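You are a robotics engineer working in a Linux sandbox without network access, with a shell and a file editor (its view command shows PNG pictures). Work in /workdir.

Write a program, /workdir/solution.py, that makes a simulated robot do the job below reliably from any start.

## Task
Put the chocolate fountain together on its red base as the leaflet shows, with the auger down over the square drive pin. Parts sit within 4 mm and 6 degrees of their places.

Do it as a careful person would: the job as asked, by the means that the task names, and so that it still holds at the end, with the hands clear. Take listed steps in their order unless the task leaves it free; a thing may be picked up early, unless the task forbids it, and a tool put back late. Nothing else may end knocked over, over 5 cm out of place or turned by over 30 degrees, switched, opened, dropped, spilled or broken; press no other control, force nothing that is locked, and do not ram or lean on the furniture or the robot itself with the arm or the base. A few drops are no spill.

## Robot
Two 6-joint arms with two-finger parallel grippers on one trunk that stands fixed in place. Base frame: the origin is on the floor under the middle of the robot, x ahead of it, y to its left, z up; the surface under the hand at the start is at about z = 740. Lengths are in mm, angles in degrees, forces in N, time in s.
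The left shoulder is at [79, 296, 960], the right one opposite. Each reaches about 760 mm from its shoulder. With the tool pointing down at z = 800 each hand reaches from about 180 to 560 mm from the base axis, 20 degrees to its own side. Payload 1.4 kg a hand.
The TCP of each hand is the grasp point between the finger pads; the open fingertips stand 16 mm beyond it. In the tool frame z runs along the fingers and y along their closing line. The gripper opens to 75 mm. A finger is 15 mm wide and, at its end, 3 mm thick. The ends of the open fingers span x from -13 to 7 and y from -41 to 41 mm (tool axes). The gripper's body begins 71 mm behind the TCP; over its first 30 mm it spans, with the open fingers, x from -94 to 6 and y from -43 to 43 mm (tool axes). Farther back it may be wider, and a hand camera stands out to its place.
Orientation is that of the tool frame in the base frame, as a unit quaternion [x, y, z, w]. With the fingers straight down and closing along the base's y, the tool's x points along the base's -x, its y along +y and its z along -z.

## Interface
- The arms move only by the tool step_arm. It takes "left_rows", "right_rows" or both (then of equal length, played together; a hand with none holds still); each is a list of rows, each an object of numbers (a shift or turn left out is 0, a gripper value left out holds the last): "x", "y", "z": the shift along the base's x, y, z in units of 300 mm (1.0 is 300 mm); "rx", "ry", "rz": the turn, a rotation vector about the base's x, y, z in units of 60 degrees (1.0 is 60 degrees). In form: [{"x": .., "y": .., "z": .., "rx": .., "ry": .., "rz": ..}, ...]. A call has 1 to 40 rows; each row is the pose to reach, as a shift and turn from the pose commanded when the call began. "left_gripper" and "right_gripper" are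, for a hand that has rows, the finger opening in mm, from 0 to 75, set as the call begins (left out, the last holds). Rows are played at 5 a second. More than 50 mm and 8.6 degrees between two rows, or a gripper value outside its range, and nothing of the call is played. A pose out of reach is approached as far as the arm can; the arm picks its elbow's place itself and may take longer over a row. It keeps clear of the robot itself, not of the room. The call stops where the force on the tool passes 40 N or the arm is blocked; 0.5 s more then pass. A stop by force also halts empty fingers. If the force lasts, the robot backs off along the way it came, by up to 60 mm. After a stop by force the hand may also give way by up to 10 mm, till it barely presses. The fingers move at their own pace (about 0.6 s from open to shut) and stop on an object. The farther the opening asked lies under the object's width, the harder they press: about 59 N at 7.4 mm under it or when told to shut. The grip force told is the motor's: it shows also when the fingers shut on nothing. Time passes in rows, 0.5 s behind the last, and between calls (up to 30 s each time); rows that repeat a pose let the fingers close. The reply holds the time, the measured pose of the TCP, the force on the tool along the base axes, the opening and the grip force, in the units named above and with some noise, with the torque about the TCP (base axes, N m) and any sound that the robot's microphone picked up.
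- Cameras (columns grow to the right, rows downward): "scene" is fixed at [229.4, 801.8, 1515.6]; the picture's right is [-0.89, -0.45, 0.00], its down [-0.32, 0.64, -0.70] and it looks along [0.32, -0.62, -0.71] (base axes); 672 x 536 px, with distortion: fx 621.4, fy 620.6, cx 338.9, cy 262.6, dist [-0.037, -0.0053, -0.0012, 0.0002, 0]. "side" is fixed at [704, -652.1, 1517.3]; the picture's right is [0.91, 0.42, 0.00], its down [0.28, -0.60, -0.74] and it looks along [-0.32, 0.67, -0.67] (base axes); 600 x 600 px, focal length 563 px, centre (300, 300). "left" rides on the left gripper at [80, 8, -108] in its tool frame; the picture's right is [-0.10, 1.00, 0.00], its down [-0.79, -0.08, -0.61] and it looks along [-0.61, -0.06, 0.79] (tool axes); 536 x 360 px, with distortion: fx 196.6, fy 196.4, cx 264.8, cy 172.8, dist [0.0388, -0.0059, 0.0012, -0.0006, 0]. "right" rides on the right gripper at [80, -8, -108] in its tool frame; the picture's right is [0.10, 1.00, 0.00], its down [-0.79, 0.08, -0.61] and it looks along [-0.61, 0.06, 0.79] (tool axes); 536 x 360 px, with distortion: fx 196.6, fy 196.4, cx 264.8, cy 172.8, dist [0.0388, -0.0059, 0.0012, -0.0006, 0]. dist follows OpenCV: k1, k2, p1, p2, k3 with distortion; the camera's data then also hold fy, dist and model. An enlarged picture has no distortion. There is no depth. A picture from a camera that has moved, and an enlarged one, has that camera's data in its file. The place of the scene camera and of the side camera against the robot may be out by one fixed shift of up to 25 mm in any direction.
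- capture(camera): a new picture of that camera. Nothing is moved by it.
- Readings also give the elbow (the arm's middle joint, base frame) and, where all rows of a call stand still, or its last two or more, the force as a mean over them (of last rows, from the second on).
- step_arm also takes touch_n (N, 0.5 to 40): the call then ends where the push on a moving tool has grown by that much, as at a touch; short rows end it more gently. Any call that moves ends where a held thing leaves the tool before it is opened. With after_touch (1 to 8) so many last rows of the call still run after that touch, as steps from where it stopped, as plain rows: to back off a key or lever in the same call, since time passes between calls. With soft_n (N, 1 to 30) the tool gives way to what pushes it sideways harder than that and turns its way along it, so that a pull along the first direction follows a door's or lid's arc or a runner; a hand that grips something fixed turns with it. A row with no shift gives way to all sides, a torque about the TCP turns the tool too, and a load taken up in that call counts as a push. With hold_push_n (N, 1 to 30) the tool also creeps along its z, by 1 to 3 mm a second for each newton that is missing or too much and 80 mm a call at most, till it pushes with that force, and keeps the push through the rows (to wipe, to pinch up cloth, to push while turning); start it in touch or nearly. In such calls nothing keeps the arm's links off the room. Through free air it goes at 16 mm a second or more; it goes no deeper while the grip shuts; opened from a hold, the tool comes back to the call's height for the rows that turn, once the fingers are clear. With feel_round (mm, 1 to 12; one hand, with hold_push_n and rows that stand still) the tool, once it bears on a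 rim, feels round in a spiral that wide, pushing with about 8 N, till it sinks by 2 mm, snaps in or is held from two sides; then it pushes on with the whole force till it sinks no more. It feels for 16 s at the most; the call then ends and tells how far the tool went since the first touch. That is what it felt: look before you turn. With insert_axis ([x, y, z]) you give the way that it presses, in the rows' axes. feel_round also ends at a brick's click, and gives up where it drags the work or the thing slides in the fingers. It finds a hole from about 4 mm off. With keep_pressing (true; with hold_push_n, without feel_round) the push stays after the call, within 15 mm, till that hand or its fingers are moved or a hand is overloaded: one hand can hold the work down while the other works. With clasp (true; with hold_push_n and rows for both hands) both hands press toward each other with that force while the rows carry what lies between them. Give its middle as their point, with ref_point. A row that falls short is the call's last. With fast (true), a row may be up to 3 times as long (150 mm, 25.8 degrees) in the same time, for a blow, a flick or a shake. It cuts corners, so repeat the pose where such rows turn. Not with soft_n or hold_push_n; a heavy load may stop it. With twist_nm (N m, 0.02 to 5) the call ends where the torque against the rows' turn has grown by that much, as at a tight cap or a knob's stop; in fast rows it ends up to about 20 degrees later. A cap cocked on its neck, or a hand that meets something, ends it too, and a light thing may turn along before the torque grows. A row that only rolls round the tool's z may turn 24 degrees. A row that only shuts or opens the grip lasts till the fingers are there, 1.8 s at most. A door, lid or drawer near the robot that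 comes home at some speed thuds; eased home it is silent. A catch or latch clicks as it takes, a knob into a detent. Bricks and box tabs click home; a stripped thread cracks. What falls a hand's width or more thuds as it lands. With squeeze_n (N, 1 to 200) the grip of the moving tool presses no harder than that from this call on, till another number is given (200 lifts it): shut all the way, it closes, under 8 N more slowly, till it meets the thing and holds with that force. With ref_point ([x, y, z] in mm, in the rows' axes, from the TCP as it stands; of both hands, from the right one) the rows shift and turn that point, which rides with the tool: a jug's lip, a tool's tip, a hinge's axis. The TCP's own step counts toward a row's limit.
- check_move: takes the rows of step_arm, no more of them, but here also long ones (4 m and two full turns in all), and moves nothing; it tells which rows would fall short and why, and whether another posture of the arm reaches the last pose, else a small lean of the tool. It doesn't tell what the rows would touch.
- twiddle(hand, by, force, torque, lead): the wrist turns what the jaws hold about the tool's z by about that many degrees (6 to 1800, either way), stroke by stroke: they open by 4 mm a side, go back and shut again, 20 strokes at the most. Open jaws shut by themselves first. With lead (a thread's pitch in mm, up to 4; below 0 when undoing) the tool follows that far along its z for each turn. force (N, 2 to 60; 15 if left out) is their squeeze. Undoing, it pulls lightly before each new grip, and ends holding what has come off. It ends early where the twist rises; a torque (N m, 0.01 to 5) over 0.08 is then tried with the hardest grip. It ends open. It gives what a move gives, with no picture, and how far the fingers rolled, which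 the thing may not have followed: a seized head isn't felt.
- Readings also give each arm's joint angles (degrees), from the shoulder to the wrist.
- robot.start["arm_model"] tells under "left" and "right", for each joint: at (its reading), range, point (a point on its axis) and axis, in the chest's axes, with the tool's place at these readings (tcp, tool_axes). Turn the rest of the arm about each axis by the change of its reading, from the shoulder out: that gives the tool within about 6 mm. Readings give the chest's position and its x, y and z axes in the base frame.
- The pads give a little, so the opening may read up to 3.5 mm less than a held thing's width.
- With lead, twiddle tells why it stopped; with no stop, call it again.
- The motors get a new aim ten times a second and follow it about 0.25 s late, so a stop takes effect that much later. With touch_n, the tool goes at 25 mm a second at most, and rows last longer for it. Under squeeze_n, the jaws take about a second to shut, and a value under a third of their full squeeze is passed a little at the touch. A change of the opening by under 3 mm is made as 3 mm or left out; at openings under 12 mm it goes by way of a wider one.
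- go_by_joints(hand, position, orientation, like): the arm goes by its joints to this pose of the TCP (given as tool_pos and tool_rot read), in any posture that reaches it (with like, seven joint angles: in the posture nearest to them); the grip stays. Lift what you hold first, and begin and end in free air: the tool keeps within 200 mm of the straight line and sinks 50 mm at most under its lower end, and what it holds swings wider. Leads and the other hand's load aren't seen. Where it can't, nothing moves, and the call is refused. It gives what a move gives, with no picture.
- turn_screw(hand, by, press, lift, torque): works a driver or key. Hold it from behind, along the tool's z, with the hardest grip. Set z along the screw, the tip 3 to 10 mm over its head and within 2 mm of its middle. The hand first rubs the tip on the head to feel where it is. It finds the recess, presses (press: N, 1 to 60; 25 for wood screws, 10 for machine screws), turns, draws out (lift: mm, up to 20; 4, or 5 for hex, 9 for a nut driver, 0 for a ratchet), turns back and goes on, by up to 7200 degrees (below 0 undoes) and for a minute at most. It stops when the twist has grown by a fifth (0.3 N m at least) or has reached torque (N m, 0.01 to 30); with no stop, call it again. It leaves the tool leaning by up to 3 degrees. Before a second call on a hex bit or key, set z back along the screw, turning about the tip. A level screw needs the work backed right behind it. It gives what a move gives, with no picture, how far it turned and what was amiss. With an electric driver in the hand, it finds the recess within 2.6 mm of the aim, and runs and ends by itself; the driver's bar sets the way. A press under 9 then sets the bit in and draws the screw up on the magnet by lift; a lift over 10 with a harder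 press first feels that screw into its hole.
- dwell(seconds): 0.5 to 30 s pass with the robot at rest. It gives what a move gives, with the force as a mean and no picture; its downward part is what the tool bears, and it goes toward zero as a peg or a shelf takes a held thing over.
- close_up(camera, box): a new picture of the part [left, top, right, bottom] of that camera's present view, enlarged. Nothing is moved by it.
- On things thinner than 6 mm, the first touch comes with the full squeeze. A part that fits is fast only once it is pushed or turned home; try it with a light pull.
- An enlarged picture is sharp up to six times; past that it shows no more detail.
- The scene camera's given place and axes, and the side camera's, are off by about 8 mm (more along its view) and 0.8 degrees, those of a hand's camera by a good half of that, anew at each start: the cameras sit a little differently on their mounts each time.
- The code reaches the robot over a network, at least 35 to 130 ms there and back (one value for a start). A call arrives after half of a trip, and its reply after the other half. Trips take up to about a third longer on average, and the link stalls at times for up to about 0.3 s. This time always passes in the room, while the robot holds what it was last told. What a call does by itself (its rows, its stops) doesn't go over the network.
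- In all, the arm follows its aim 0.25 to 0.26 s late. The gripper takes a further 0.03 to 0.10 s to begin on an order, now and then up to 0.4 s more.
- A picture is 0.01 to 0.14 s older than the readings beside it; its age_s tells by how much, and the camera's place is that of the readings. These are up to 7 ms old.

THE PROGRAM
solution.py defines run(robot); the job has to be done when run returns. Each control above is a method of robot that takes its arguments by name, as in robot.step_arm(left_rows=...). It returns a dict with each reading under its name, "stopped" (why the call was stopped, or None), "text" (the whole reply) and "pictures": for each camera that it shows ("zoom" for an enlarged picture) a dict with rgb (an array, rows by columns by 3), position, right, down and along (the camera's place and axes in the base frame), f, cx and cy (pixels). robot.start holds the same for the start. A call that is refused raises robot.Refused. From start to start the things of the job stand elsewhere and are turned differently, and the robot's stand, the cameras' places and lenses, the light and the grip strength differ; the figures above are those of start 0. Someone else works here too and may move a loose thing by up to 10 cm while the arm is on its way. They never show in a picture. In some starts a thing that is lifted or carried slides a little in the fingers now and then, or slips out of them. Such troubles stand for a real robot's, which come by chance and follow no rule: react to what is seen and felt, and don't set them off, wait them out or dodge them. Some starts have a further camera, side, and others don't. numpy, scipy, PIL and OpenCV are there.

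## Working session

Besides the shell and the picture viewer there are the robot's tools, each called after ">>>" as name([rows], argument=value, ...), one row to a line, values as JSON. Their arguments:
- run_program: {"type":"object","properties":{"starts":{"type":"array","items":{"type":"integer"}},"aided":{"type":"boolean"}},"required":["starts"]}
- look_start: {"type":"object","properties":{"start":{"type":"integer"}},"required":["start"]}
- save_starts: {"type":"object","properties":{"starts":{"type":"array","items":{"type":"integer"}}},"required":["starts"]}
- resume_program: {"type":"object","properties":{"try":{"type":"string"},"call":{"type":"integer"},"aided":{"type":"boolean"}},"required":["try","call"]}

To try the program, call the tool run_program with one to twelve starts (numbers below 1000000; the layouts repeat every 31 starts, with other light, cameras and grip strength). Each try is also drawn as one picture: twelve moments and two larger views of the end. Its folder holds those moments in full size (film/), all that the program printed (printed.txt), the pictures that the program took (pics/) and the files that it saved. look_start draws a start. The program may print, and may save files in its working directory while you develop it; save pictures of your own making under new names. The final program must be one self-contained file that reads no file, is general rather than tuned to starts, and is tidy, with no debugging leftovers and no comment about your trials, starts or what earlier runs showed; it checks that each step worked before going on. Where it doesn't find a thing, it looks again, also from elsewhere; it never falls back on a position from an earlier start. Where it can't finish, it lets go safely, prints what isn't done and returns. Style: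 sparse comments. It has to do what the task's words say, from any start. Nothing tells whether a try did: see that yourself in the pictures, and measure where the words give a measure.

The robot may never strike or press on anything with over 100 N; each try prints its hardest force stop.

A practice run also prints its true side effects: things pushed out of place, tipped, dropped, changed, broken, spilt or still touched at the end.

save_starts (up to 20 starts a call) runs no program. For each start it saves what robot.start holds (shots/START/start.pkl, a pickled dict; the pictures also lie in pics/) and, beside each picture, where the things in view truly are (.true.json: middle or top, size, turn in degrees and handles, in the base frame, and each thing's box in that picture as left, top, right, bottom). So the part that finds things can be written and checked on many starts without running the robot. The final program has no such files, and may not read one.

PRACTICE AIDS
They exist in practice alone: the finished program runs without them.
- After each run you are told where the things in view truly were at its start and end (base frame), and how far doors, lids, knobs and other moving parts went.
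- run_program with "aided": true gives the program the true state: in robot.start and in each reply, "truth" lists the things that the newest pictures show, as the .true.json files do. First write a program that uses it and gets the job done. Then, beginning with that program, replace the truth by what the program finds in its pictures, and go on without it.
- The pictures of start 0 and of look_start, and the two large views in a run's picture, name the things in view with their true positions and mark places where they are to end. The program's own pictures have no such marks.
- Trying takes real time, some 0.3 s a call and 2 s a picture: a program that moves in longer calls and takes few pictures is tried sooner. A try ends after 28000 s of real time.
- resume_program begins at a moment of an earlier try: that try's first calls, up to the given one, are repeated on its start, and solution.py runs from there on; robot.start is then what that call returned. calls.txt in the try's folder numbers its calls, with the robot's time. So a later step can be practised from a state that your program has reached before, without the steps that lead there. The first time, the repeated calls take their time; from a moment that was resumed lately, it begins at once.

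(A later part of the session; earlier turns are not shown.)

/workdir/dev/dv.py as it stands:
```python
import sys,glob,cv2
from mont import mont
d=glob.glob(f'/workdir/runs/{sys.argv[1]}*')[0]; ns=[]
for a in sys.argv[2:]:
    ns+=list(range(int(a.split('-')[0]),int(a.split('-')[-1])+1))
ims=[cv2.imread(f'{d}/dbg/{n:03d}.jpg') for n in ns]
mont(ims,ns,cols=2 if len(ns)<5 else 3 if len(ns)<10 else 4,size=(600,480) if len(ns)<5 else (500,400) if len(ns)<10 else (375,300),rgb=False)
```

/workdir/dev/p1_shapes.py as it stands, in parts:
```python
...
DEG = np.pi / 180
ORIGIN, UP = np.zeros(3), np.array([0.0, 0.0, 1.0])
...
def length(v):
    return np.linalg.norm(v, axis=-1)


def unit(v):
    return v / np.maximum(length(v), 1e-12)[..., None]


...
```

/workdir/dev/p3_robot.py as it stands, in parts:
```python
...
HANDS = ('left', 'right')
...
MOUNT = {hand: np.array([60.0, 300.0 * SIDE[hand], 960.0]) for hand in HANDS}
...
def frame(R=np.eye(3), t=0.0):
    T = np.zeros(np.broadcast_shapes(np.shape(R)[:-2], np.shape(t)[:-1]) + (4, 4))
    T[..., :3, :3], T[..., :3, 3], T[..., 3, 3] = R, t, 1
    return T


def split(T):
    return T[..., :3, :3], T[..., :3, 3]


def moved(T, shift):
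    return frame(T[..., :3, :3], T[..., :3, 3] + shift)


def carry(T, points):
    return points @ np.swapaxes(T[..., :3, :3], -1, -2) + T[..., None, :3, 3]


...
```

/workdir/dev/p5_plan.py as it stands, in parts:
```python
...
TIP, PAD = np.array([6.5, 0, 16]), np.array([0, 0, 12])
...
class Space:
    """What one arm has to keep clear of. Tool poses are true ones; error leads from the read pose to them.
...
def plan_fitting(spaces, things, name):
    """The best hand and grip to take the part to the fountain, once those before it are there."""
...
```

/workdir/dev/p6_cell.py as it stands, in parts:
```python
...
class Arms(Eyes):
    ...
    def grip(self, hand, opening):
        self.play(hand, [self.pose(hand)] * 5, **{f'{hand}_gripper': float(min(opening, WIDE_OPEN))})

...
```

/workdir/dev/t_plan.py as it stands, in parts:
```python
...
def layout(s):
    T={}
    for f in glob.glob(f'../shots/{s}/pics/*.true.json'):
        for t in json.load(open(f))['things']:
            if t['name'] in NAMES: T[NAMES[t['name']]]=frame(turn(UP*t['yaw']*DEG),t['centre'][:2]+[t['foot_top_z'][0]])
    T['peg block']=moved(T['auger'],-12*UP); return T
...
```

```bash
cd /workdir/dev; awk '/===== auger/{c++} c>=2' ../runs/019_start90/log.txt | cut -c1-170 | head -150
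```

```text
111 ===== auger None
111 plan -14.7 left [25 70  0]
111  route l 14 gap 18 slack 14
112  mv l 14r [371.7  52.1 -18.7] err [-1.8  3.   0.2] [ 0.6  0.4 -0.1] F [-6 -1  1] st [ 1.3 -3.  -0.8] op 74.5
115 pic 40 left x1.0 au75/67/s2n10 le60/35/s1n4
115 pic 41 scene x1.0 bo73/98/s1n1 le80/78/s1n2 ba57/62/s0n0 lati71/100/s0n0 au84/99/s0n0 smti69/100/s0n0 lotu67/100/s0n0 !pebl74/51/s0n0 shtu69/100/s0n0 cr52/100/s0n0
117 pic 42 left x2.1 au78/68/s2n10
118  mv l 4r [ 30.8  -5.3 -56.9] err [ 1.7 -0.   4.5] [-0.2 -0.4  0.1] F [-8  0  1] st [-0.3 -2.1 -5.5] op 74.5
120 pic 43 left x1.5 au83/94/s2n12
121  mv l 1r [ -2.2   0.8 -16.3] err [-1.8  0.6 -9.3] [0.  0.9 0. ] F [2 0 0] st [ 0.3 -1.5 -0.8] op 74.5
122  mv l 1r [ 1.7 -0.6  9.3] err [-1.2  0.2 -6.9] [0.  0.2 0. ] F [ 4  0 -2] st [ 1.5 -1.6  6.1] op 74.5
123  mv l 1r [ 1.1 -0.2  6.9] err [-0.1 -0.6 -0.6] [0.  0.2 0. ] F [-2  0  0] st [ 1.6 -1.   6.6] op 74.5
124  mv l 1r [ 0.1  0.6 -4.5] err [ 1.1 -0.3  7.7] [-0.  -0.4  0. ] F [-4  0  0] st [ 0.5 -0.7 -1.1] op 74.5
125  mv l 1r [-1.   0.3 -7.6] err [0.8 0.1 2.4] [-0.1 -0.2  0.1] F [-3  0  1] st [-0.3 -0.7 -3.5] op 74.5
126  mv l 1r [-0.8 -0.1 -2.4] err [ 0.2  0.5 -1. ] [ 0.1 -0.  -0.1] F [-6  1  1] st [-0.5 -1.2 -2.5] op 74.5
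128 pic 44 left x1.5 au78/100/s2n11 pebl58/51/s5n7
129  mv l 1r [ 0.6  0.9 -0. ] err [0.4 1.5 0.5] [-0.1 -0.   0.1] F [ 3  0 -2] st [-0.2 -2.1 -3.2] op 74.5
130  mv l 1r [-0.4 -1.5 -0. ] err [-0.  -0.8 -0.7] [ 0.1 -0.  -0.1] F [-5  1  0] st [-0.2 -1.3 -2.5] op 74.5
131  mv l 1r [0.  0.8 0.8] err [ 0.2 -0.3 -0.5] [0. 0. 0.] F [-1  0  0] st [-0.3 -1.  -2. ] op 74.5
131 grip miss [ 0.5 -0.3  0.3]
132    TRUE auger [802.0, 244.0, 825.0] [752.0, 899.0] tilt 2 yaw -72.0
132    TRUE peg block [800.0, 242.0, 755.0] [740.0, 770.0] tilt 0 yaw -72.0
132  mv l 5r [0. 0. 0.] err [ 0.1 -0.1 -0.2] [0.1 0.2 0.2] F [0 0 0] st [-0.4 -0.9 -1.8] op 23.2
132 inhand [71.9  0.  23.3] tilt [76.8 -0. ] spin -68.8
133    TRUE auger [800.0, 244.0, 826.0] [752.0, 899.0] tilt 3 yaw -72.0
133    TRUE peg block [798.0, 242.0, 755.0] [740.0, 770.0] tilt 0 yaw -72.0
133  mv l 2r [ 0. -0. 12.] err [ -1.1   0.5 -10.8] [ 0.   0.7 -0. ] F [2 0 0] st [ 0.7 -1.4  9. ] op 23.2
134    TRUE auger [800.0, 244.0, 836.0] [762.0, 910.0] tilt 3 yaw -72.0
134  mv l 2r [ 1.1 -0.5 12. ] err [-1.3  0.2 -0.9] [-0.1  0.6 -0.1] F [ 8  0 -2] st [ 2.1 -1.6  9.9] op 23.2
135    TRUE auger [802.0, 244.0, 850.0] [776.0, 924.0] tilt 2 yaw -72.0
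135  mv l 2r [ 1.4 -0.2 12. ] err [ 0.4 -0.3  0.9] [-0.1 -0.2 -0.1] F [ 1  0 -1] st [ 1.7 -1.4  9. ] op 23.2
136    TRUE auger [801.0, 244.0, 861.0] [788.0, 935.0] tilt 2 yaw -72.0
136  mv l 2r [-0.4  0.2 12. ] err [-0.9 -0.1 -0.4] [-0.1 -0.2 -0.1] F [-1  1  0] st [ 2.6 -1.2  9.4] op 23.2
138 pic 45 left x1.4 au79/93/s2n19 le57/29/s1n7
138 inhand [71.  -2.4 22.9] tilt [78.   1.9] spin -69.8
140 pic 46 scene x1.0 bo70/98/s1n1 le80/78/s1n2 ba57/62/s0n0 lati71/100/s0n0 au74/82/s1n3 smti69/100/s0n0 lotu66/100/s0n0 !pebl34/51/s1n0 shtu72/100/s0n0 cr56/100/s0n0
140 ===== auger left
140 spin score -1.0
140  route l 23 gap 26 slack 10
141    TRUE auger [428.0, 186.0, 968.0] [895.0, 1041.0] tilt 28 yaw -102.0
141  mv l 23r [-378.9  -54.9   97.8] err [ 2.8 -0.7  7.8] [-0.2 -0.3 -0.3] F [1 0 1] st [-0.2 -0.5  1.9] op 16.3
141  route r 27 gap 55 slack 17
142  mv r 27r [136.5 554.5 -99.3] err [-1.1 -1.8  1.5] [-0.2  0.1 -0.4] F [ 0 -1  1] st [ 0.8  1.7 -0.5] op 74.9
144 pic 47 right x1.0 bo65/96/s1n11 ba44/45/s1n2 !au35/69/s3n8 le85/27/s1n5 lotu57/100/s1n2 shtu59/84/s0n1 !pebl80/39/s0n1
148 pic 48 left x1.4 !au24/84/s3n15 le68/58/s3n8
148 pic 49 scene x3.3 bo73/65/s1n5 ba62/23/s0n1 !au17/65/s3n12 shtu73/72/s1n2
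148 pic 50 right x1.5 bo63/96/s1n8 ba50/22/s1n1 !au26/64/s3n10 lotu53/82/s0n2 shtu62/84/s0n1 !pebl79/39/s1n1 !pi60/100/s0n0
148   off [ 2.2 -3.  63.7] rot [-0.5 -0.9 -0.2] sd [6.43, 7.64, 2.66] misfit 31.86
150 pic 51 left x1.4 !au23/85/s3n16 le69/58/s1n4
151  mv l 1r [-0. -0.  2.] err [ 0.   0.  -1.4] [-0. -0.  0.] F [ 1  0 -2] st [ 0.3 -0.2  3.7] op 16.3
153 pic 52 left x1.3 !au35/85/s3n19 le70/62/s1n4 lotu83/35/s1n2
154    TRUE auger [426.0, 186.0, 969.0] [896.0, 1042.0] tilt 29 yaw -102.0
154  mv l 1r [-0. -0.  2.] err [-0.7  1.7 -0.6] [0.  0.2 0.2] F [ 1  0 -2] st [ 1.3 -1.9  4.3] op 16.3
156 pic 53 left x1.2 au82/85/s3n24 le84/56/s1n4 lotu79/35/s0n1
156 inhand [ 63.7 -30.4  -3. ] tilt [98.  23.9] spin -83.4
157    TRUE auger [432.0, 190.0, 948.0] [873.0, 1023.0] tilt 7 yaw -98.0
157  mv l 6r [  7.1   3.3 -36.1] err [-0.3 -1.3 12. ] [-3.4  5.5 -1.9] F [0 0 1] st [ 1.8  0.7 -7.5] op 16.3
161 WIDER auger (np.float64(0.84), np.float64(5.5)) 0.85
161 pic 54 left x1.9 au85/68/s2n21 le71/33/s2n7
161 pic 55 scene x3.5 bo78/65/s1n5 ba55/23/s0n1 au60/65/s4n9 shtu76/54/s1n2
161 pic 56 right x1.7 bo58/94/s1n7 ba51/22/s1n1 au64/84/s1n4 lotu59/52/s0n1 shtu64/84/s0n1 !pebl76/39/s1n1 !pi57/100/s0n0
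161   off [ 1.4 -3.7 42.8] rot [-2.5  6.3 -4.1] sd [0.32, 0.55, 0.34] misfit 21.39
162  mv l 2r [ -8.6  -0.3 -13.7] err [ 8.6  0.7 13.7] [-3.   6.3 -3.8] F [0 1 0] st [ -8.6  -0.2 -13.6] op 16.3
163    TRUE auger [431.0, 190.0, 943.0] [869.0, 1018.0] tilt 7 yaw -97.0
163  mv l 1r [ -3.2  -0.4 -10.2] err [2.5 0.4 5.9] [-0.8  1.8 -1.7] F [1 1 0] st [-2.5 -0.4 -5.9] op 16.3
163   off [ 0.4 -2.4 38.4] rot [-1.9  6.6 -3.7] sd [0.42, 0.62, 0.43] lag 2.3
164    TRUE auger [431.0, 190.0, 946.0] [872.0, 1021.0] tilt 7 yaw -97.0
164  mv l 1r [-0.  0.  1.] err [0.  0.3 1.9] [-0.1 -0.2  0.2] F [ 3  1 -3] st [-0.  -0.3 -1.9] op 16.3
168 pic 57 left x1.9 au84/73/s1n15 le70/35/s1n5
168 pic 58 scene x3.6 bo77/65/s1n5 ba62/23/s0n1 au63/72/s2n7 shtu76/49/s1n1
168 pic 59 right x1.7 bo58/94/s1n6 ba48/22/s1n1 au66/84/s1n3 lotu57/45/s0n1 shtu64/84/s0n1 !pebl73/39/s1n1 !pi58/100/s0n0
168   off [ 0.7 -2.8 42.5] rot [-2.   6.4 -3.7] sd [0.31, 0.51, 0.31] misfit 21.24
169  mv l 1r [ -3.4  -0.2 -10.1] err [3.7 1.  9.2] [-1.   1.5 -1.6] F [0 0 2] st [ -3.5  -1.1 -12. ] op 16.0
169   off [ 1.4 -1.5 41.6] rot [-1.7  6.1 -3.1] sd [0.38, 0.56, 0.38] lag 5.7
170  mv l 1r [-0.  0.  1.] err [-0.1 -1.  -1. ] [ 0.1  0.1 -0.1] F [ 0 -1  0] st [0.1 1.  1. ] op 16.0
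174 pic 60 left x1.9 au84/73/s1n15 le68/35/s2n4
174 pic 61 scene x3.6 bo79/64/s0n4 ba62/23/s0n1 au63/72/s2n7 shtu76/47/s0n1
174 pic 62 right x1.7 bo59/94/s1n6 ba48/22/s1n1 au68/85/s1n3 lotu59/45/s0n1 shtu63/84/s0n1 !pebl75/39/s2n1 !pi61/100/s0n0
174   off [ 0.3 -3.  41.3] rot [-1.6  6.3 -3.2] sd [0.3, 0.48, 0.29] misfit 20.64
175    TRUE auger [430.0, 189.0, 944.0] [870.0, 1019.0] tilt 7 yaw -97.0
175  mv l 1r [ 0.  -0.  -8.2] err [-0.4 -0.   6.3] [ 0.1  0.3 -0.1] F [1 0 2] st [ 0.8  1.5 -5.2] op 16.0
176  mv l 13r [0. 0. 0.] err [-0.1  0.1 -0.4] [-0.1  0.2 -0.1] F [0 0 1] st [ 0.1 -0.1  0.4] op 16.0
176   off [-0.7 -2.9 39.1] rot [-1.6  6.8 -3.3] sd [0.39, 0.54, 0.38] wiggle
177  mv l 13r [ 0.  0. -0.] err [ 1.  -0.1 -0.6] [ 0.4 -0.1  0.2] F [0 1 2] st [-0.9  0.   1. ] op 16.0
177   off [ 0.5 -2.6 38.4] rot [-1.2  6.7 -3.1] sd [0.45, 0.58, 0.43] wiggle
178    TRUE auger [432.0, 190.0, 946.0] [871.0, 1020.0] tilt 7 yaw -97.0
178  mv l 13r [ 0. -0.  0.] err [0.4 0.2 1.9] [-0.3 -0.2  0.2] F [1 1 2] st [-1.3 -0.2 -0.9] op 16.0
178   off [ 1.1 -2.8 40.4] rot [-1.5  6.5 -2.9] sd [0.5, 0.62, 0.49] wiggle
179    TRUE auger [432.0, 190.0, 944.0] [870.0, 1019.0] tilt 7 yaw -97.0
179  mv l 13r [0. 0. 0.] err [-0.   0.5 -1.1] [ 0.1  0.3 -0.2] F [0 2 1] st [-1.3 -0.7  0.2] op 16.0
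179   off [ 0.8 -2.1 39.3] rot [-1.4  6.7 -3.1] sd [0.54, 0.65, 0.52] wiggle
179 TROUBLE the auger does not go down 
180    TRUE auger [431.0, 190.0, 956.0] [881.0, 1030.0] tilt 7 yaw -97.0
180  mv l 2r [-0.  0. 12.] err [-0.7  0.1 -0.3] [-0.1 -0.2  0. ] F [ 1  1 -2] st [-0.6 -0.8  0.5] op 16.0
181    TRUE auger [431.0, 190.0, 968.0] [894.0, 1043.0] tilt 7 yaw -97.0
181  mv l 2r [ 0.7 -0.1 12. ] err [-0.4 -0.1  0.3] [-0.1 -0.3  0. ] F [ 0  0 -1] st [-0.2 -0.7  0.1] op 16.0
183 pic 63 scene x1.0 bo74/64/s0n0 le79/78/s2n2 ba54/54/s0n0 au64/72/s1n2 lati63/100/s1n0 smti66/100/s0n0 lotu68/100/s0n0 pebl38/57/s1n0 shtu71/100/s0n0 cr56/100/s0n0
183 ===== auger left
183  route l 23 gap 35 slack 11
184    TRUE auger [229.0, 481.0, 1024.0] [980.0, 1067.0] tilt 66 yaw -22.0
184  mv l 23r [-201.8  278.7   67.1] err [ 1.4 -1.4  2.4] [ 0.4 -0.  -0.1] F [ 1  0 -1] st [-1.6  0.7 -2.3] op 16.0
184  route r 5 gap 52 slack 31
185  mv r 5r [ 28.5  92.7 -28.3] err [ 0.7 -0.9  0.2] [ 0.1 -0.2  0.5] F [-4 -6  0] st [-0.2  1.8 -1.5] op 74.9
187 pic 64 right x1.0 bo64/87/s2n13 ba65/20/s1n1 au59/89/s2n6 le80/25/s3n3 lotu59/100/s0n2 !shtu65/18/s0n0 pebl73/83/s1n1
189 pic 65 right x6.0 pi72/100/s3n6
189 STATE pin cpu 33 auger [ 9.5 -2.1 14.5] yaw -22.2; base [ 9.2 -3.8  0.2]; bowl [ 9.6 -3.  -0.3]; crown [ 8.  -4.4  0. ]; large tier [ 7.9 -3.7 -0.1]; leaflet [-13.3  
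191 pic 66 scene x1.0 bo72/73/s0n0 le79/78/s2n2 ba57/62/s0n0 lati63/100/s0n0 au58/77/s1n2 smti67/100/s0n0 lotu69/100/s0n0 pebl41/57/s1n0 shtu70/100/s0n0 cr57/100/s0n0
191 ===== auger left
191 spin score -inf
191 set down auger [556.5 386.8 753.2] [-5.   8.7  0. ]
191  route r 29 gap 55 slack 16
192  mv r 29r [-167.7 -641.4  121.6] err [ 0.3  2.1 -0.2] [-0.1  0.  -0.1] F [ 1  1 -1] st [-0.6 -0.4 -1.8] op 74.9
192  route l 21 gap 33 slack 15
193    TRUE auger [508.0, 460.0, 788.0] [774.0, 803.0] tilt 90 yaw 31.0
193  mv l 21r [ 278.9  -17.  -230.2] err [-1.7  1.2  1.8] [0.1 0.1 0.2] F [-6 -2  0] st [ 0.4 -0.9 -4.1] op 16.0
196 pic 67 left x1.0 au81/73/s2n4
196 pic 68 scene x1.0 bo79/98/s0n0 le79/78/s2n2 ba57/62/s0n0 lati71/100/s0n0 smti70/100/s0n0 au77/92/s1n3 lotu71/100/s0n0 pebl44/57/s1n0 shtu70/100/s0n0 cr56/100/s0n0
198 pic 69 left x1.9 au86/73/s1n14
198 inhand [ 66.3 -29.9  -1.1] tilt [99.4 23.7] spin -85.8
200 pic 70 scene x6.0 au81/92/s1n13
201    TRUE auger [522.0, 466.0, 752.0] [735.0, 769.0] tilt 90 yaw -148.0
201  mv l 2r [  1.7  -3.6 -26. ] err [2.2 0.4 3.8] [ 0.1 -0.4 -0. ] F [-1  1  0] st [-2.2 -1.7 -8.4] op 0.0 STOP stopped in row 2 (left hand): the held thing left the too
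201 TROUBLE the auger slipped out of the left hand 
202    TRUE auger [545.0, 468.0, 752.0] [735.0, 769.0] tilt 90 yaw 37.0
202  mv l 5r [-0. -0.  0.] err [-0.2  0.4  0.1] [0.2 0.  0.1] F [1 0 0] st [ 0.2 -0.4 -0.1] op 74.5
203  mv l 2r [  1.6 -12.4  34.9] err [-1.1  0.9 -3.6] [-0.2  0.3 -0.1] F [6 2 0] st [ 1.3 -1.3  3.5] op 74.5
204  mv l 2r [  1.6 -12.4  34.9] err [-0.2 -0.6 -0.2] [ 0.   0.1 -0.1] F [ 0  0 -2] st [ 1.4 -0.7  3.7] op 74.5
205  mv l 2r [  1.6 -12.4  34.9] err [1.2 0.4 1.1] [-0.  -0.2  0.1] F [1 0 0] st [ 0.2 -1.   2.7] op 74.5
206  mv l 3r [  4.8 -39.    9.8] err [-0.1 -0.4 -1.7] [ 0.1  0.3 -0.1] F [1 1 0] st [ 0.4 -0.6  4.4] op 74.5
207  mv l 3r [  4.9 -39.    9.8] err [0.3 0.9 1.2] [ 0.  -0.4 -0. ] F [8 1 1] st [ 0.  -1.5  3.2] op 74.5
209 pic 71 scene x1.0 bo77/98/s0n0 le79/78/s2n2 ba57/62/s0n0 lati70/100/s0n0 smti67/100/s0n0 lotu71/100/s0n0 pebl50/57/s1n0 shtu70/100/s0n0 cr57/100/s0n0
211 pic 72 scene x1.0 bo77/98/s0n0 le79/78/s2n2 ba57/62/s0n0 lati68/100/s0n0 smti68/100/s0n0 lotu71/100/s0n0 pebl52/57/s1n0 shtu70/100/s0n0 cr58/100/s0n0
213 pic 73 scene x5.9 !au6/100/s3n8 lotu91/45/s1n4 !pebl64/49/s6n5
214 candidate scene auger [ 428. -228.  740.] [ 0.  0. 10.] 0.18 False set()
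214 pic 74 scene x4.2 !au18/100/s1n10
215 candidate scene auger [599. 153. 740.] [ 0.  0. 10.] 0.18 False set()
215 pic 75 scene x4.6 !au18/100/s1n11
216 candidate scene auger [605. 186. 740.] [ 0.  0. 10.] 0.18 False set()
216 pic 76 scene x4.6 !au18/100/s1n10
216 sites [(array([570., 445.]), 0.06), (array([280., 190.]), 0.021), (array([805., 260.]), 0.016)]
217 fallen [808.7 239.  752.1] 0.09 [768.8 186.1 765.3] [7.7 6.4 0. ]
217 fallen [808.7 239.  752.1] 0.08 [788.2 170.3 765.3] [7.2 6.9 0. ]
217 fallen [808.7 239.  752.1] 0.08 [716.5 216.9 765.3] [9.6 2.8 0. ]
217 candidate scene auger [768.8 186.1 765.3] [7.7 6.4 0. ] 0.98 True set()
217 pic 77 scene x4.9 au98/100/s4n9
219 pic 78 scene x6.0 lotu80/94/s2n5 !pebl70/57/s7n6
221 pic 79 right x1.0 le88/35/s4n8
223 pic 80 left x1.0 bo91/22/s3n8
223  route l 27 gap 16 slack 6
224  mv l 27r [-295.4  132.9  127.5] err [1.6 0.3 3.6] [-0.1 -0.1  0.1] F [2 1 2] st [-0.3 -0.3 -0.2] op 74.5
```

```bash
cd /workdir/dev; awk '/TROUBLE the auger slipped/{c++} c>=1' ../runs/019_start90/log.txt | grep -v " mv " | cut -c1-170 | sed -n 17,60p; python3 dv.py 019_start90 44 45 53 77
```

```text
217 pic 77 scene x4.9 au98/100/s4n9
219 pic 78 scene x6.0 lotu80/94/s2n5 !pebl70/57/s7n6
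221 pic 79 right x1.0 le88/35/s4n8
223 pic 80 left x1.0 bo91/22/s3n8
223  route l 27 gap 16 slack 6
226 pic 81 scene x1.0 bo79/98/s0n0 le79/78/s2n1 ba58/62/s0n0 lati70/100/s0n0 smti68/100/s0n0 lotu70/100/s0n0 shtu71/100/s0n0 cr57/100/s0n0
227 candidate scene peg block [806. 237. 740.] [ 0.  0. 10.] 0.65 True set()
227 pic 82 scene x6.0 pebl65/100/s1n14
229 pic 83 scene x1.0 bo79/98/s0n0 le80/78/s2n1 ba56/62/s0n0 lati70/100/s0n0 smti67/100/s0n0 lotu69/100/s0n0 pebl79/57/s0n0 shtu71/100/s0n0 cr58/100/s0n0
229 STATE found cpu 47 auger [ 292.3 -253.7   30.2] yaw 131.9; base [ 9.1 -4.8  0.2]; bowl [ 9.5 -4.1 -0.3]; crown [ 7.2 -6.3  0. ]; large tier [ 7.1 -4.8 -0. ]; leaflet 
229 ===== auger None
229 relay? auger -inf -inf None None
229 TROUBLE no grip on the auger 
231 pic 84 scene x1.0 bo78/98/s0n0 le80/78/s2n1 ba58/62/s0n0 lati71/100/s0n0 smti68/100/s0n0 lotu70/100/s0n0 pebl79/57/s0n0 shtu71/100/s0n0 cr55/100/s0n0
231 ===== auger None
231 relay? auger -inf -inf None None
231 TROUBLE no grip on the auger 
233 pic 85 scene x1.0 bo78/98/s0n0 le80/78/s2n1 ba56/62/s0n0 lati69/100/s0n0 smti69/100/s0n0 lotu70/100/s0n0 pebl81/57/s0n0 shtu70/100/s0n0 cr57/100/s0n0
233 ===== auger None
233 relay? auger -inf -inf None None
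233 TROUBLE no grip on the auger 
235 pic 86 scene x1.0 bo79/98/s0n0 le80/78/s2n1 ba56/62/s0n0 lati71/100/s0n0 smti69/100/s0n0 lotu71/100/s0n0 pebl82/57/s0n0 shtu72/100/s0n0 cr57/100/s0n0
235 ===== auger None
235 relay? auger -inf -inf None None
235 TROUBLE no grip on the auger 
237 pic 87 scene x1.0 bo78/98/s0n0 le80/78/s2n1 ba57/62/s0n0 lati70/100/s0n0 smti68/100/s0n0 lotu68/100/s0n0 pebl82/57/s0n0 shtu71/100/s0n0 cr58/100/s0n0
237 ===== auger None
237 relay? auger -inf -inf None None
237 TROUBLE no grip on the auger 
239 pic 88 scene x1.0 bo78/98/s0n0 le79/78/s2n1 ba56/62/s0n0 lati69/100/s0n0 smti69/100/s0n0 lotu69/100/s0n0 pebl79/57/s0n0 shtu71/100/s0n0 cr58/100/s0n0
239 ===== auger None
239 relay? auger -inf -inf None None
239 TROUBLE no grip on the auger 
239 END cpu 52
```

View /workdir/v/a.png

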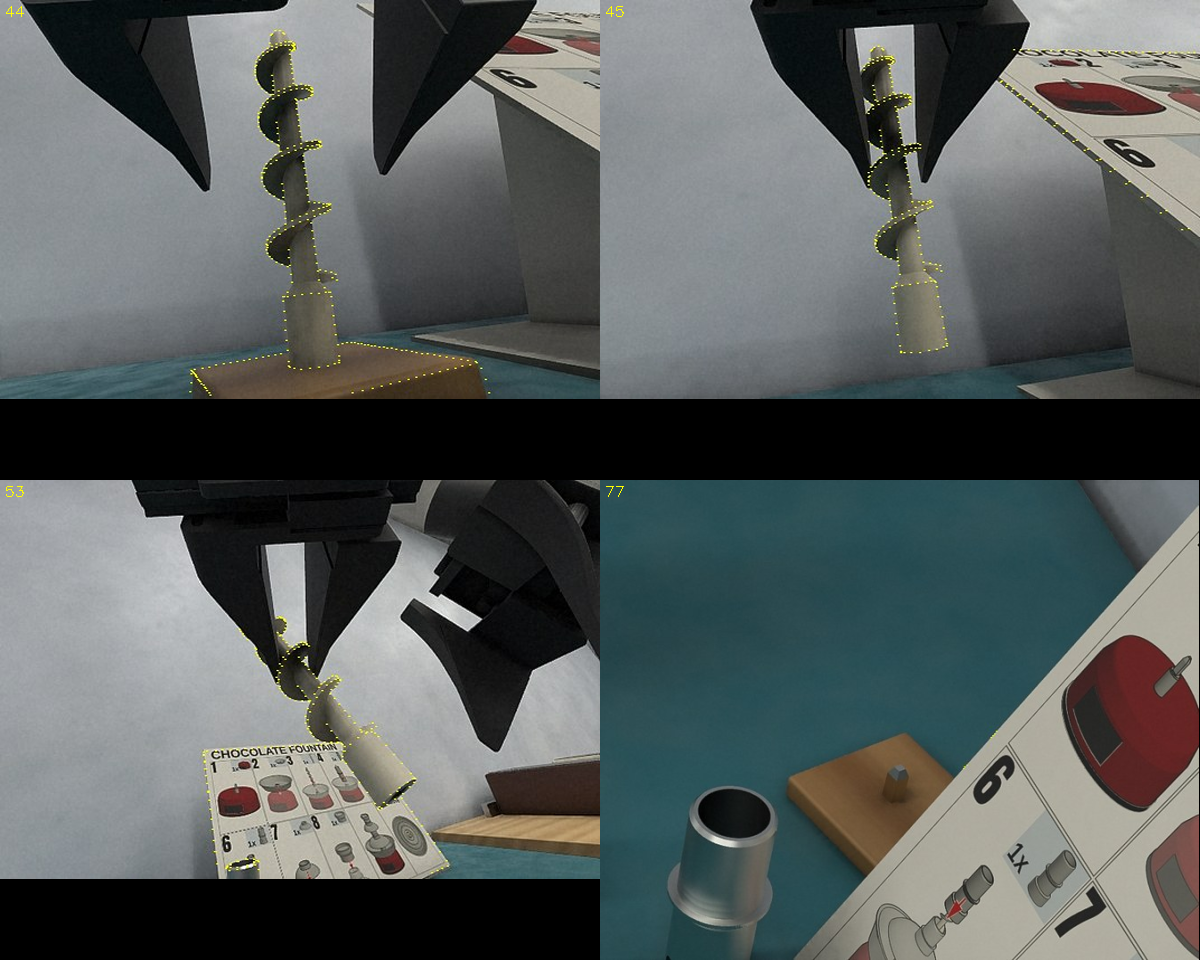

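```bash
cd /workdir/dev; cat p2_vision.py
```

```text
# ---------------------------------------------------------------- pictures

class View:
    """A picture without distortion. Poses here are in its camera's frame: x right, y down, z ahead."""

    def __init__(self, picture):
        rgb = np.ascontiguousarray(picture['rgb'])
        self.f, self.centre = picture['f'], np.array([picture['cx'], picture['cy']]) - 0.5
        self.size = np.array(rgb.shape[1::-1])
        if picture.get('dist') is not None:
            lens = np.array([[self.f, 0, self.centre[0]], [0, picture['fy'], self.centre[1]], [0, 0, 1]])
            plain = np.array([[self.f, 0, self.centre[0]], [0, self.f, self.centre[1]], [0, 0, 1]])
            maps = cv2.initUndistortRectifyMap(lens, np.array(picture['dist'], float), None, plain,
                                               rgb.shape[1::-1], cv2.CV_32FC1)
            rgb = cv2.remap(rgb, *maps, cv2.INTER_CUBIC, borderMode=cv2.BORDER_REPLICATE)
        self.rgb = rgb
        self.image = cv2.GaussianBlur(rgb.astype(np.float32), (0, 0), 0.7)
        self.grain = 1.5 * np.median(length(self.image[::3, 2::3][:, :-1] - self.image[::3, :-2:3][:, :-1])) / 3.5
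        u, _, vt = np.linalg.svd(np.array([picture['right'], picture['down'], picture['along']]).T)
        self.R, self.p = u @ vt, np.array(picture['position'], float)
        self.cache = {}

    def pixels(self, points):
        return points[..., :2] / np.maximum(points[..., 2:], 1.0) * self.f + self.centre

    def shows(self, points, border=3):
        uv = self.pixels(points)
        return (points[..., 2] > 15) & (uv > border).all(-1) & (uv < self.size - 1 - border).all(-1)

    def normals(self, points, tangents):
        return unit(self.pixels(points + 0.01 * tangents) - self.pixels(points))[..., ::-1] * [1, -1]

    def redness(self, points):
        x, y = np.round(self.pixels(points[self.shows(points)])).astype(int).T
        colours = self.image[y, x] + 3
        return np.percentile((colours[:, 0] - colours[:, 2]) / colours.sum(1), 70) if len(x) else 0.0

    def responses(self, shrink):
        """For eight directions, how much each pixel stands out as an edge across that direction."""
        if shrink not in self.cache:
            image = cv2.resize(self.image, None, fx=1 / shrink, fy=1 / shrink, interpolation=cv2.INTER_AREA)
            gx, gy = cv2.Sobel(image, -1, 1, 0) / 8, cv2.Sobel(image, -1, 0, 1) / 8
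            xx, xy, yy = (gx * gx).mean(2), (gx * gy).mean(2), (gy * gy).mean(2)
            maps = []
            for a in np.arange(8) * np.pi / 8:
                c, s = float(np.cos(a)), float(np.sin(a))
                across = np.maximum(xx * c * c + 2 * xy * c * s + yy * s * s, 0)
                edge = np.maximum(np.sqrt(across) - 1.3 * np.sqrt(np.maximum(xx + yy - across, 0)), 0)
                edge = edge / (edge + np.float32(2 + self.grain))
                maps.append(cv2.GaussianBlur(edge, (0, 0), 0.8) - cv2.GaussianBlur(edge, (0, 0), 6))
            self.cache[shrink] = np.array(maps)
        return self.cache[shrink]

    def crossings(self, uv, normals, reach):
        """Offsets and strengths of the edges met along each normal."""
        steps = np.arange(-reach - 1, reach + 1.01, 0.5)
        line = 0
        for side in (-1.5, 0, 1.5):
            at = (uv + side * normals[:, ::-1] * [1, -1])[:, None] + steps[:, None] * normals[:, None]
            line = line + cv2.remap(self.image, at.astype(np.float32), None, cv2.INTER_LINEAR,
                                    borderMode=cv2.BORDER_REPLICATE)
        slope = length(line[:, 2:] - line[:, :-2]) / (3 * np.sqrt(3))
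        a, b, c = slope[:, :-2], slope[:, 1:-1], slope[:, 2:]
        peak = (b > a) & (b >= c)
        return steps[2:-2] + 0.25 * (a - c) / np.where(peak, a - 2 * b + c, -1), np.where(peak, b, 0)


def direction_bins(normals):
    return np.round(np.arctan2(normals[..., 1], normals[..., 0]) * 8 / np.pi).astype(int) % 8


def hidden(points, screens):
    """Which points (camera frame) lie behind one of the screens: (shape, R, t) or an array of balls."""
    out, ray, far = np.zeros(len(points), bool), unit(points), length(points)
    for screen in screens:
        balls = screen if isinstance(screen, np.ndarray) else \
            np.r_[screen[1] @ screen[0].middle + screen[2], screen[0].size][None]
        along = np.clip(ray @ balls[:, :3].T, 0, far[:, None])
        near = (length(along[..., None] * ray[:, None] - balls[:, :3]) < balls[:, 3]).any(1) & ~out
        if near.any() and not isinstance(screen, np.ndarray):
            shape, R, t = screen
            near[near] = shape.hides((points[near] - t) @ R, -t @ R)
        out |= near
    return out


def outline(view, shape, R, t, screens, spacing):
    """The shape's visible edge points and tangents, in its own frame, about spacing pixels apart."""
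    distance = max(length(R @ shape.middle + t), 60)
    points, tangents = shape.edges(-t @ R, spacing * distance / view.f)
    keep = view.shows(points @ R.T + t)
    keep[keep] = ~hidden(points[keep] @ R.T + t, screens)
    return points[keep], tangents[keep]


def shifted(shape, R, t, step):
    """The pose after a shift of the shape's middle and a turn about it."""
    turned = turn(step[3:]) @ R
    return turned, t + step[:3] + (R - turned) @ shape.middle


def difference(shape, R, t, R0, t0):
    return np.r_[t - t0 + (R - R0) @ shape.middle, turn_vector(R @ R0.T)]


def edge_rates(view, points, normals, middle):
    """Pixels that each edge point moves along its normal, per shift and turn about the middle."""
    pull = np.c_[normals, -(normals * points[:, :2]).sum(1) / points[:, 2]] * view.f / points[:, 2:]
    return np.c_[pull, np.cross(points - middle, pull)]


def guesses(view, shape, R, t, spread, screens, count):
    """Searches the poses within the covariance spread. Gives the best few as (score, R, t)."""
    points, tangents = outline(view, shape, R, t, screens, 4)
    if len(points) < 12:
        return []
    middle, seen = R @ shape.middle + t, points @ R.T + t
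    shrink = int(np.clip(np.ptp(view.pixels(seen), axis=0).max() / 130 + 0.5, 1, 3))
    pick = np.unique(np.linspace(0, len(points) - 1, 150).astype(int))
    points, tangents, seen = points[pick], tangents[pick], seen[pick]
    normals = view.normals(seen, tangents @ R.T)
    slide = np.array([edge_rates(view, seen, 0 * normals + axis, middle).mean(0) for axis in np.eye(2)]) / shrink
    warp = edge_rates(view, seen, normals, middle) / shrink - normals @ slide
    values, vectors = np.linalg.eigh(spread)
    root = vectors * np.sqrt(np.maximum(values, 0))
    values, axes = np.linalg.eigh(root.T @ warp.T @ warp @ root / len(warp))
    sigmas, axes = np.sqrt(np.maximum(values, 1e-9)), root @ axes
    pitch = 1.0
    while np.prod(2 * (2.6 * sigmas / pitch).astype(int) + 1.0) > 500:
        pitch *= 1.15
    reach = (2.6 * sigmas / pitch).astype(int)
    grid = np.array(list(itertools.product(*[np.arange(-n, n + 1) * pitch / s for n, s in zip(reach, sigmas)])))
    rest = slide @ (axes * np.where(reach > 0, pitch / sigmas / 2, 1))
    play = rest @ rest.T + 2 * np.eye(2)
    wx, wy = np.minimum(3.2 * np.sqrt(np.diag(play)), 70).astype(int)
    offsets = np.stack(np.meshgrid(np.arange(-wx, wx + 1), np.arange(-wy, wy + 1)), -1)
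    penalty = 0.004 * ((offsets @ np.linalg.inv(play)) * offsets).sum(-1)
    maps = np.pad(view.responses(shrink), ((0, 0), (2 * wy + 1,) * 2, (2 * wx + 1,) * 2))
    windows = np.lib.stride_tricks.sliding_window_view(maps, penalty.shape, (1, 2))
    found = []
    for u in grid[length(grid) < 3.2]:
        R1, t1 = shifted(shape, R, t, axes @ u)
        seen = points @ R1.T + t1
        x, y = np.round((view.pixels(seen) + 0.5) / shrink - 0.5).astype(int).T + [[wx + 1], [wy + 1]]
        score = windows[direction_bins(view.normals(seen, tangents @ R1.T)), np.clip(y, 0, windows.shape[1] - 1),
                        np.clip(x, 0, windows.shape[2] - 1)].mean(0) - penalty
        best = np.unravel_index(score.argmax(), score.shape)
        t1 = t1 + np.r_[offsets[best] * shrink * seen[:, 2].mean() / view.f, 0]
        found.append((score[best] - 0.004 * u @ u, R1, t1, view.pixels(points @ R1.T + t1)))
    chosen = []
    for guess in sorted(found, key=lambda g: -g[0]):
        if all(length(guess[3] - other[3]).mean() > 2 * shrink for other in chosen):
            chosen.append(guess)
        if len(chosen) == count:
            break
    return [guess[:3] for guess in chosen]


class Fit:
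    """A pose drawn onto the picture's edges, with its information and how much of the outline supports it."""

    def __init__(self, view, shape, R, t, prior, screens, widths=(5, 4, 3, 2.5, 2, 1.6, 1.2, 1, 0.8, 0.8, 0.8)):
        self.R, self.t, self.support, self.count, self.merit, self.strain = R, t, 0.0, 0, -np.inf, 0.0
        R0, t0, spread = prior
        firmness = np.linalg.inv(spread + np.diag([0.3 ** 2] * 3 + [(0.15 * DEG) ** 2] * 3))
        faint = 1.2 + 1.5 * view.grain
        for k, width in enumerate(widths):
            if k % 3 == 0:
                points, tangents = outline(view, shape, self.R, self.t, screens, 3.5)
                if len(points) < 12:
                    return
            seen = points @ self.R.T + self.t
            uv, normals = view.pixels(seen), view.normals(seen, tangents @ self.R.T)
            if k % 3 == 0:
                alone = self.apart(uv, normals)
            offsets, strengths = view.crossings(uv, normals, int(3 * width + 3))
            clear = strengths ** 2 / (strengths ** 2 + faint ** 2)
            best = np.arange(len(uv)), (clear * strengths ** 0.5 * np.exp(-0.5 * (offsets / width) ** 2)).argmax(1)
            miss = offsets[best]
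            weight = 2 * alone * clear[best] / (1 + (miss / (0.8 * width)) ** 2) ** 2
            rates = edge_rates(view, seen, normals, self.R @ shape.middle + self.t)
            self.information, pull = rates.T @ (rates * weight[:, None]), rates.T @ (weight * miss)
            away = difference(shape, self.R, self.t, R0, t0)
            step = np.linalg.solve(self.information + firmness, pull - firmness @ away)
            self.R, self.t = shifted(shape, self.R, self.t, step)
            self.pull = pull - self.information @ step
        near = [(clear * np.exp(-0.5 * ((offsets - d) / 0.7) ** 2)).max(1) for d in (0, -3.5, 3.5)]
        self.count = len(uv)
        self.support = np.average(near[0] - 0.5 * np.minimum(near[1], near[2]), weights=alone)
        self.strain = np.sqrt(away @ firmness @ away)
        self.merit = self.support * self.count / (self.count + 25) - 0.004 * self.strain ** 2

    @staticmethod
    def apart(uv, normals):
        """Low weights for edges so close together that the picture merges them."""
        pairs = cKDTree(uv).query_pairs(3.2, output_type='ndarray')
        i, j = pairs.T
        gap = np.abs(((uv[i] - uv[j]) * unit(normals[i] + normals[j] * np.sign(
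            (normals[i] * normals[j]).sum(1, keepdims=True)))).sum(1))
        weight = np.ones(len(uv))
        weight[pairs[(gap > 0.5) & (gap < 2.6)].ravel()] = 0.25
        return weight


def locate(view, shape, R, t, spread, screens, any_spin=False):
    """The best fit of the shape around the expected pose, or None."""
    priors = [(R, t, spread)]
    if any_spin and shape.period:
        count = max(6, int(shape.period / (30 * DEG)))
        spin = np.r_[0, 0, 0, R[:, 2]] * shape.period / count / 2
        priors = [(R @ turn(UP * shape.period * k / count), t, spread + np.outer(spin, spin)) for k in range(count)]
    starts = [(guess, prior) for prior in priors for guess in guesses(view, shape, *prior, screens, 4)]
    starts = sorted(starts, key=lambda s: -s[0][0])[:4 if len(priors) == 1 else 6]
    fits = [Fit(view, shape, *guess[1:], prior, screens) for guess, prior in starts
            if guess[0] > 0.6 * starts[0][0][0]]
    return max(fits, key=lambda fit: fit.merit, default=None)


def scan(view, camera, shape, xs, ys, screens, poses):
    """Edge scores of the shape in each of the poses, shifted by each x and y. camera: its own pose."""
    Rc, pc = split(camera)
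    scores = np.zeros((len(poses), len(xs), len(ys)), np.float32)
    middles = carry(poses, shape.middle[None])[:, 0]
    grid = (np.stack(np.broadcast_arrays(xs[:, None], ys, 0), -1) + middles[0] - pc) @ Rc
    visible = view.shows(grid, 0)
    visible[visible] = ~hidden(grid[visible], screens)
    cell = max(8, int(0.13 * np.median(length(grid)) / (xs[1] - xs[0])))
    for i, j in itertools.product(range(0, len(xs), cell), range(0, len(ys), cell)):
        part = np.s_[i:i + cell, j:j + cell]
        if not visible[part].any():
            continue
        places = grid[part][visible[part]]
        scale = view.f / length(places.mean(0))
        shrink = int(np.clip(scale * (xs[1] - xs[0]) / 2 + 0.5, 1, 4))
        maps = view.responses(shrink)
        for score, T in zip(scores, poses):
            R, feet = Rc.T @ T[:3, :3], places + (T[:3, 3] - middles[0]) @ Rc
            points, tangents = shape.edges(-feet.mean(0) @ R, 2.5 * shrink / scale)
            pick = np.unique(np.linspace(0, len(points) - 1, 110).astype(int))
            points, tangents = points[pick] @ R.T, tangents[pick] @ R.T
            seen = (feet[:, None] + points).astype(np.float32)
            x, y = (((seen[..., k] / np.maximum(seen[..., 2], 1) * view.f + float(view.centre[k]) + 0.5)
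                     / shrink).astype(int) for k in range(2))
            inside = (x >= 1) & (x < maps.shape[2] - 1) & (y >= 1) & (y < maps.shape[1] - 1)
            at = (direction_bins(view.normals(points + feet.mean(0), tangents)) * maps.shape[1] + y) * maps.shape[2] + x
            score[part][visible[part]] = (maps.ravel()[at * inside] * inside).sum(1) / (len(points) + 10)
    return scores


def peaks(score, size, least):
    """Indices of the local maxima, the highest first."""
    found = np.argwhere((score == cv2.dilate(score, np.ones((size, size)))) & (score > least))
    return found[np.argsort(-score[tuple(found.T)])]


def clutter(view, grid, screens):
    """How much each place of the grid (camera frame) is ringed by edges that none of the screens accounts for."""
    free = view.shows(grid)
    free[free] = ~hidden(grid[free], screens)
    free, uv = cv2.erode(np.float32(free), np.ones((5, 5))), np.float32(view.pixels(grid))
    edges = [cv2.remap(cv2.dilate(edges, np.ones((3, 3))), uv, None, cv2.INTER_LINEAR) for edges in view.responses(1)]
    return np.sort([cv2.GaussianBlur(np.maximum(e - 0.1, 0) * free, (0, 0), 7) for e in edges], 0)[:5].mean(0)
```

```bash
cd /workdir/dev; cat augs.py; cat t_plan.py | head -40; ls ../shots | head -50 | tr '\n' ' '; ls ../shots/0 ../shots/0/pics
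```

```text
import glob,re,sys
for f in sorted(glob.glob('/workdir/runs/01[1-9]*/log.txt')+glob.glob('/workdir/runs/02*/log.txt')):
    L=open(f).read().split('\n'); cur=None; out=[]
    for i,l in enumerate(L):
        m=re.search(r'===== (.*) (\w+)$',l)
        if m: cur=m[1]
        if cur!='auger': continue
        m=re.search(r'^\s*\d+ plan (\S+) (\w+)',l)
        if m: out.append(f'| plan {m[1]} {m[2][0]}')
        if 'grip miss' in l:
            out.append(l.split('miss')[1].replace('  ',' '))
            for k in L[i+1:i+6]:
                m=re.search(r'5r.* op (\S+)',k)
                if m: out.append('op '+m[1]); break
        m=re.search(r'inhand .*tilt \[\s*(\S+)\s+(\S+)\s*\] spin (\S+)',l)
        if m: out.append(f'({m[1]},{m[2]},{m[3]})')
        if 'TROUBLE' in l: out.append('T:'+l.split('TROUBLE')[1][:25])
    print(f.split('/')[3],' '.join(out)[:230])
for f in('p1_shapes','p2_vision','p3_robot','p4_belief','p5_plan'): exec(open(f+'.py').read())
import pickle,json,glob,time,os
NAMES={'fountain base':'base','fountain bowl':'bowl','long tower tube':'long tube','short tower tube':'short tube','large fountain tier':'large tier','small fountain tier':'small tier','fountain crown':'crown','fountain auger':'auger'}
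def layout(s):
    T={}
    for f in glob.glob(f'../shots/{s}/pics/*.true.json'):
        for t in json.load(open(f))['things']:
            if t['name'] in NAMES: T[NAMES[t['name']]]=frame(turn(UP*t['yaw']*DEG),t['centre'][:2]+[t['foot_top_z'][0]])
    T['peg block']=moved(T['auger'],-12*UP); return T
import sys
if __name__=='__main__':
  for s in map(int,sys.argv[1:]) if sys.argv[1:] else range(31):
    T=layout(s); t0=time.time(); sp=[Space(h,np.eye(4),T) for h in HANDS]; corners=np.array([p[:2,3] for p in T.values()])
    P={n:plan_fitting(sp,T,n) for n in PARTS}
    print(str(s).ljust(2),' '.join(f'{p.score:5.1f}{(p.hand or "-")[0]}' for p in P.values()),f'{time.time()-t0:.1f}s',flush=True)
    for n,p in P.items():
        if p.score<-5.5 and n!='auger':
            o=[]; U=dict(T); t0=time.time()
            for m in PARTS:
                if m in('bowl','auger','long tube',n):
                    spots=free_spots(sp,U,n,corners); r=plan_relay(sp,U,n,spots); o.append(f'{m}: {r.score:.1f}{(r.hand or "-")[0]} ({len(spots)})')
                if m==n: break
                U[m]=frame(t=T['base'][:3,3]+UP*PARTS[m].seat)
            print('     ',n,'|'.join(o),f'{time.time()-t0:.0f}s',flush=True)
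0 1 10 11 12 13 14 15 16 17 18 19 2 20 21 22 23 24 25 26 27 28 29 3 30 31 32 33 34 35 36 37 38 39 4 5 6 7 8 9 ../shots/0:
pics
start.pkl

../shots/0/pics:
000_left.json
000_left.png
000_left.true.json
000_right.json
000_right.png
000_right.true.json
000_scene.json
000_scene.png
000_scene.true.json
000_side.json
000_side.png
000_side.true.json
```

```bash
cd /workdir/dev; cat > t_far.py <<'EOF'
import sys
exec(open('t_plan.py').read().split('import sys')[0])
for s in range(31):
    T=layout(s); T['pin']=T['base']; o=[]
    for pull in (0,15,25,35):
        U=dict(T); h=min(HANDS,key=lambda h:length(MOUNT[h]-T['auger'][:3,3]))
        d=unit((MOUNT[h]-T['auger'][:3,3])*[1,1,0])*pull
        for n in('auger','peg block'): U[n]=moved(T[n],d)
        U['bowl']=frame(t=T['base'][:3,3]+70*UP)
        sp=[Space(h,np.eye(4),U) for h in HANDS]
        p=plan_fitting(sp,U,'auger')
        if p.hand is None or np.isinf(p.score): o.append('none'); continue
        tip=carry(p.grip,TIP[None])[0]; tilt=np.arccos(-p.grip[2,2])
        sunk=np.hypot(*tip[:2])/np.sin(tilt)
        o.append(f'{p.score:5.1f}{p.hand[0]} t{tilt/DEG:.0f} span{(sunk+17)/(1.25*np.sin(tilt)-np.cos(tilt)):.0f} sunk{sunk:.0f}')
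        if p.score>-3: break
    print(s,T['auger'][:2,3],round(min(length((MOUNT[h]-T['auger'][:3,3])[:2]) for h in HANDS)),' | '.join(o),flush=True)
EOF
python3 t_far.py
```

```text
0 [699. 378.] 644  -1.0l t57 span42 sunk4
1 [715. 342.] 656  -0.0l t57 span42 sunk4
2 [509. 418.] 464  -2.6l t45 span119 sunk4
3 [777. 267.] 718  -1.5l t69 span38 sunk14
4 [491. 271.] 432  -2.0l t45 span119 sunk4
5 [634. 303.] 574  -0.2l t57 span42 sunk4
6 [711. 259.] 652  -0.3l t57 span42 sunk4
7 [570. 444.] 530  -0.5l t53 span53 sunk4
8 [510. 526.] 504  -0.2l t53 span53 sunk4
9 [479. 464.] 450  -1.2l t49 span73 sunk4
10 [498. 424.] 455  -1.0l t57 span42 sunk4
11 [720. 225.] 664  -0.5l t57 span42 sunk4
12 [728. 241.] 671  -0.6l t57 span42 sunk4
13 [719. 332.] 660  -0.0l t57 span42 sunk4
14 [630. 364.] 574  -0.1l t57 span42 sunk4
15 [732. 265.] 673  -0.2l t57 span42 sunk4
16 [630. 348.] 572  -0.6l t53 span53 sunk4
17 [677. 294.] 617  -1.0l t53 span53 sunk4
18 [689. 310.] 629  -0.6l t53 span53 sunk4
19 [670. 390.] 617  -0.8l t49 span73 sunk4
20 [556. 405.] 507  -1.3l t53 span53 sunk4
21 [747. 313.] 687  -0.2l t61 span38 sunk6
22 [631. 412.] 582  -0.7l t53 span53 sunk4
23 [668. 379.] 613  -0.3l t57 span42 sunk4
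24 [636. 347.] 578  -0.5l t57 span42 sunk4
25 [640. 361.] 583  -0.0l t57 span42 sunk4
26 [765. 304.] 705  -1.7l t69 span38 sunk14
27 [619. 462.] 582  -1.0l t53 span53 sunk4
28 [801. 244.] 743  -5.8l t73 span31 sunk11 |  -2.9l t69 span38 sunk14
29 [691. 382.] 636  -0.6l t49 span73 sunk4
30 [604. 351.] 546  -0.0l t57 span42 sunk4
```

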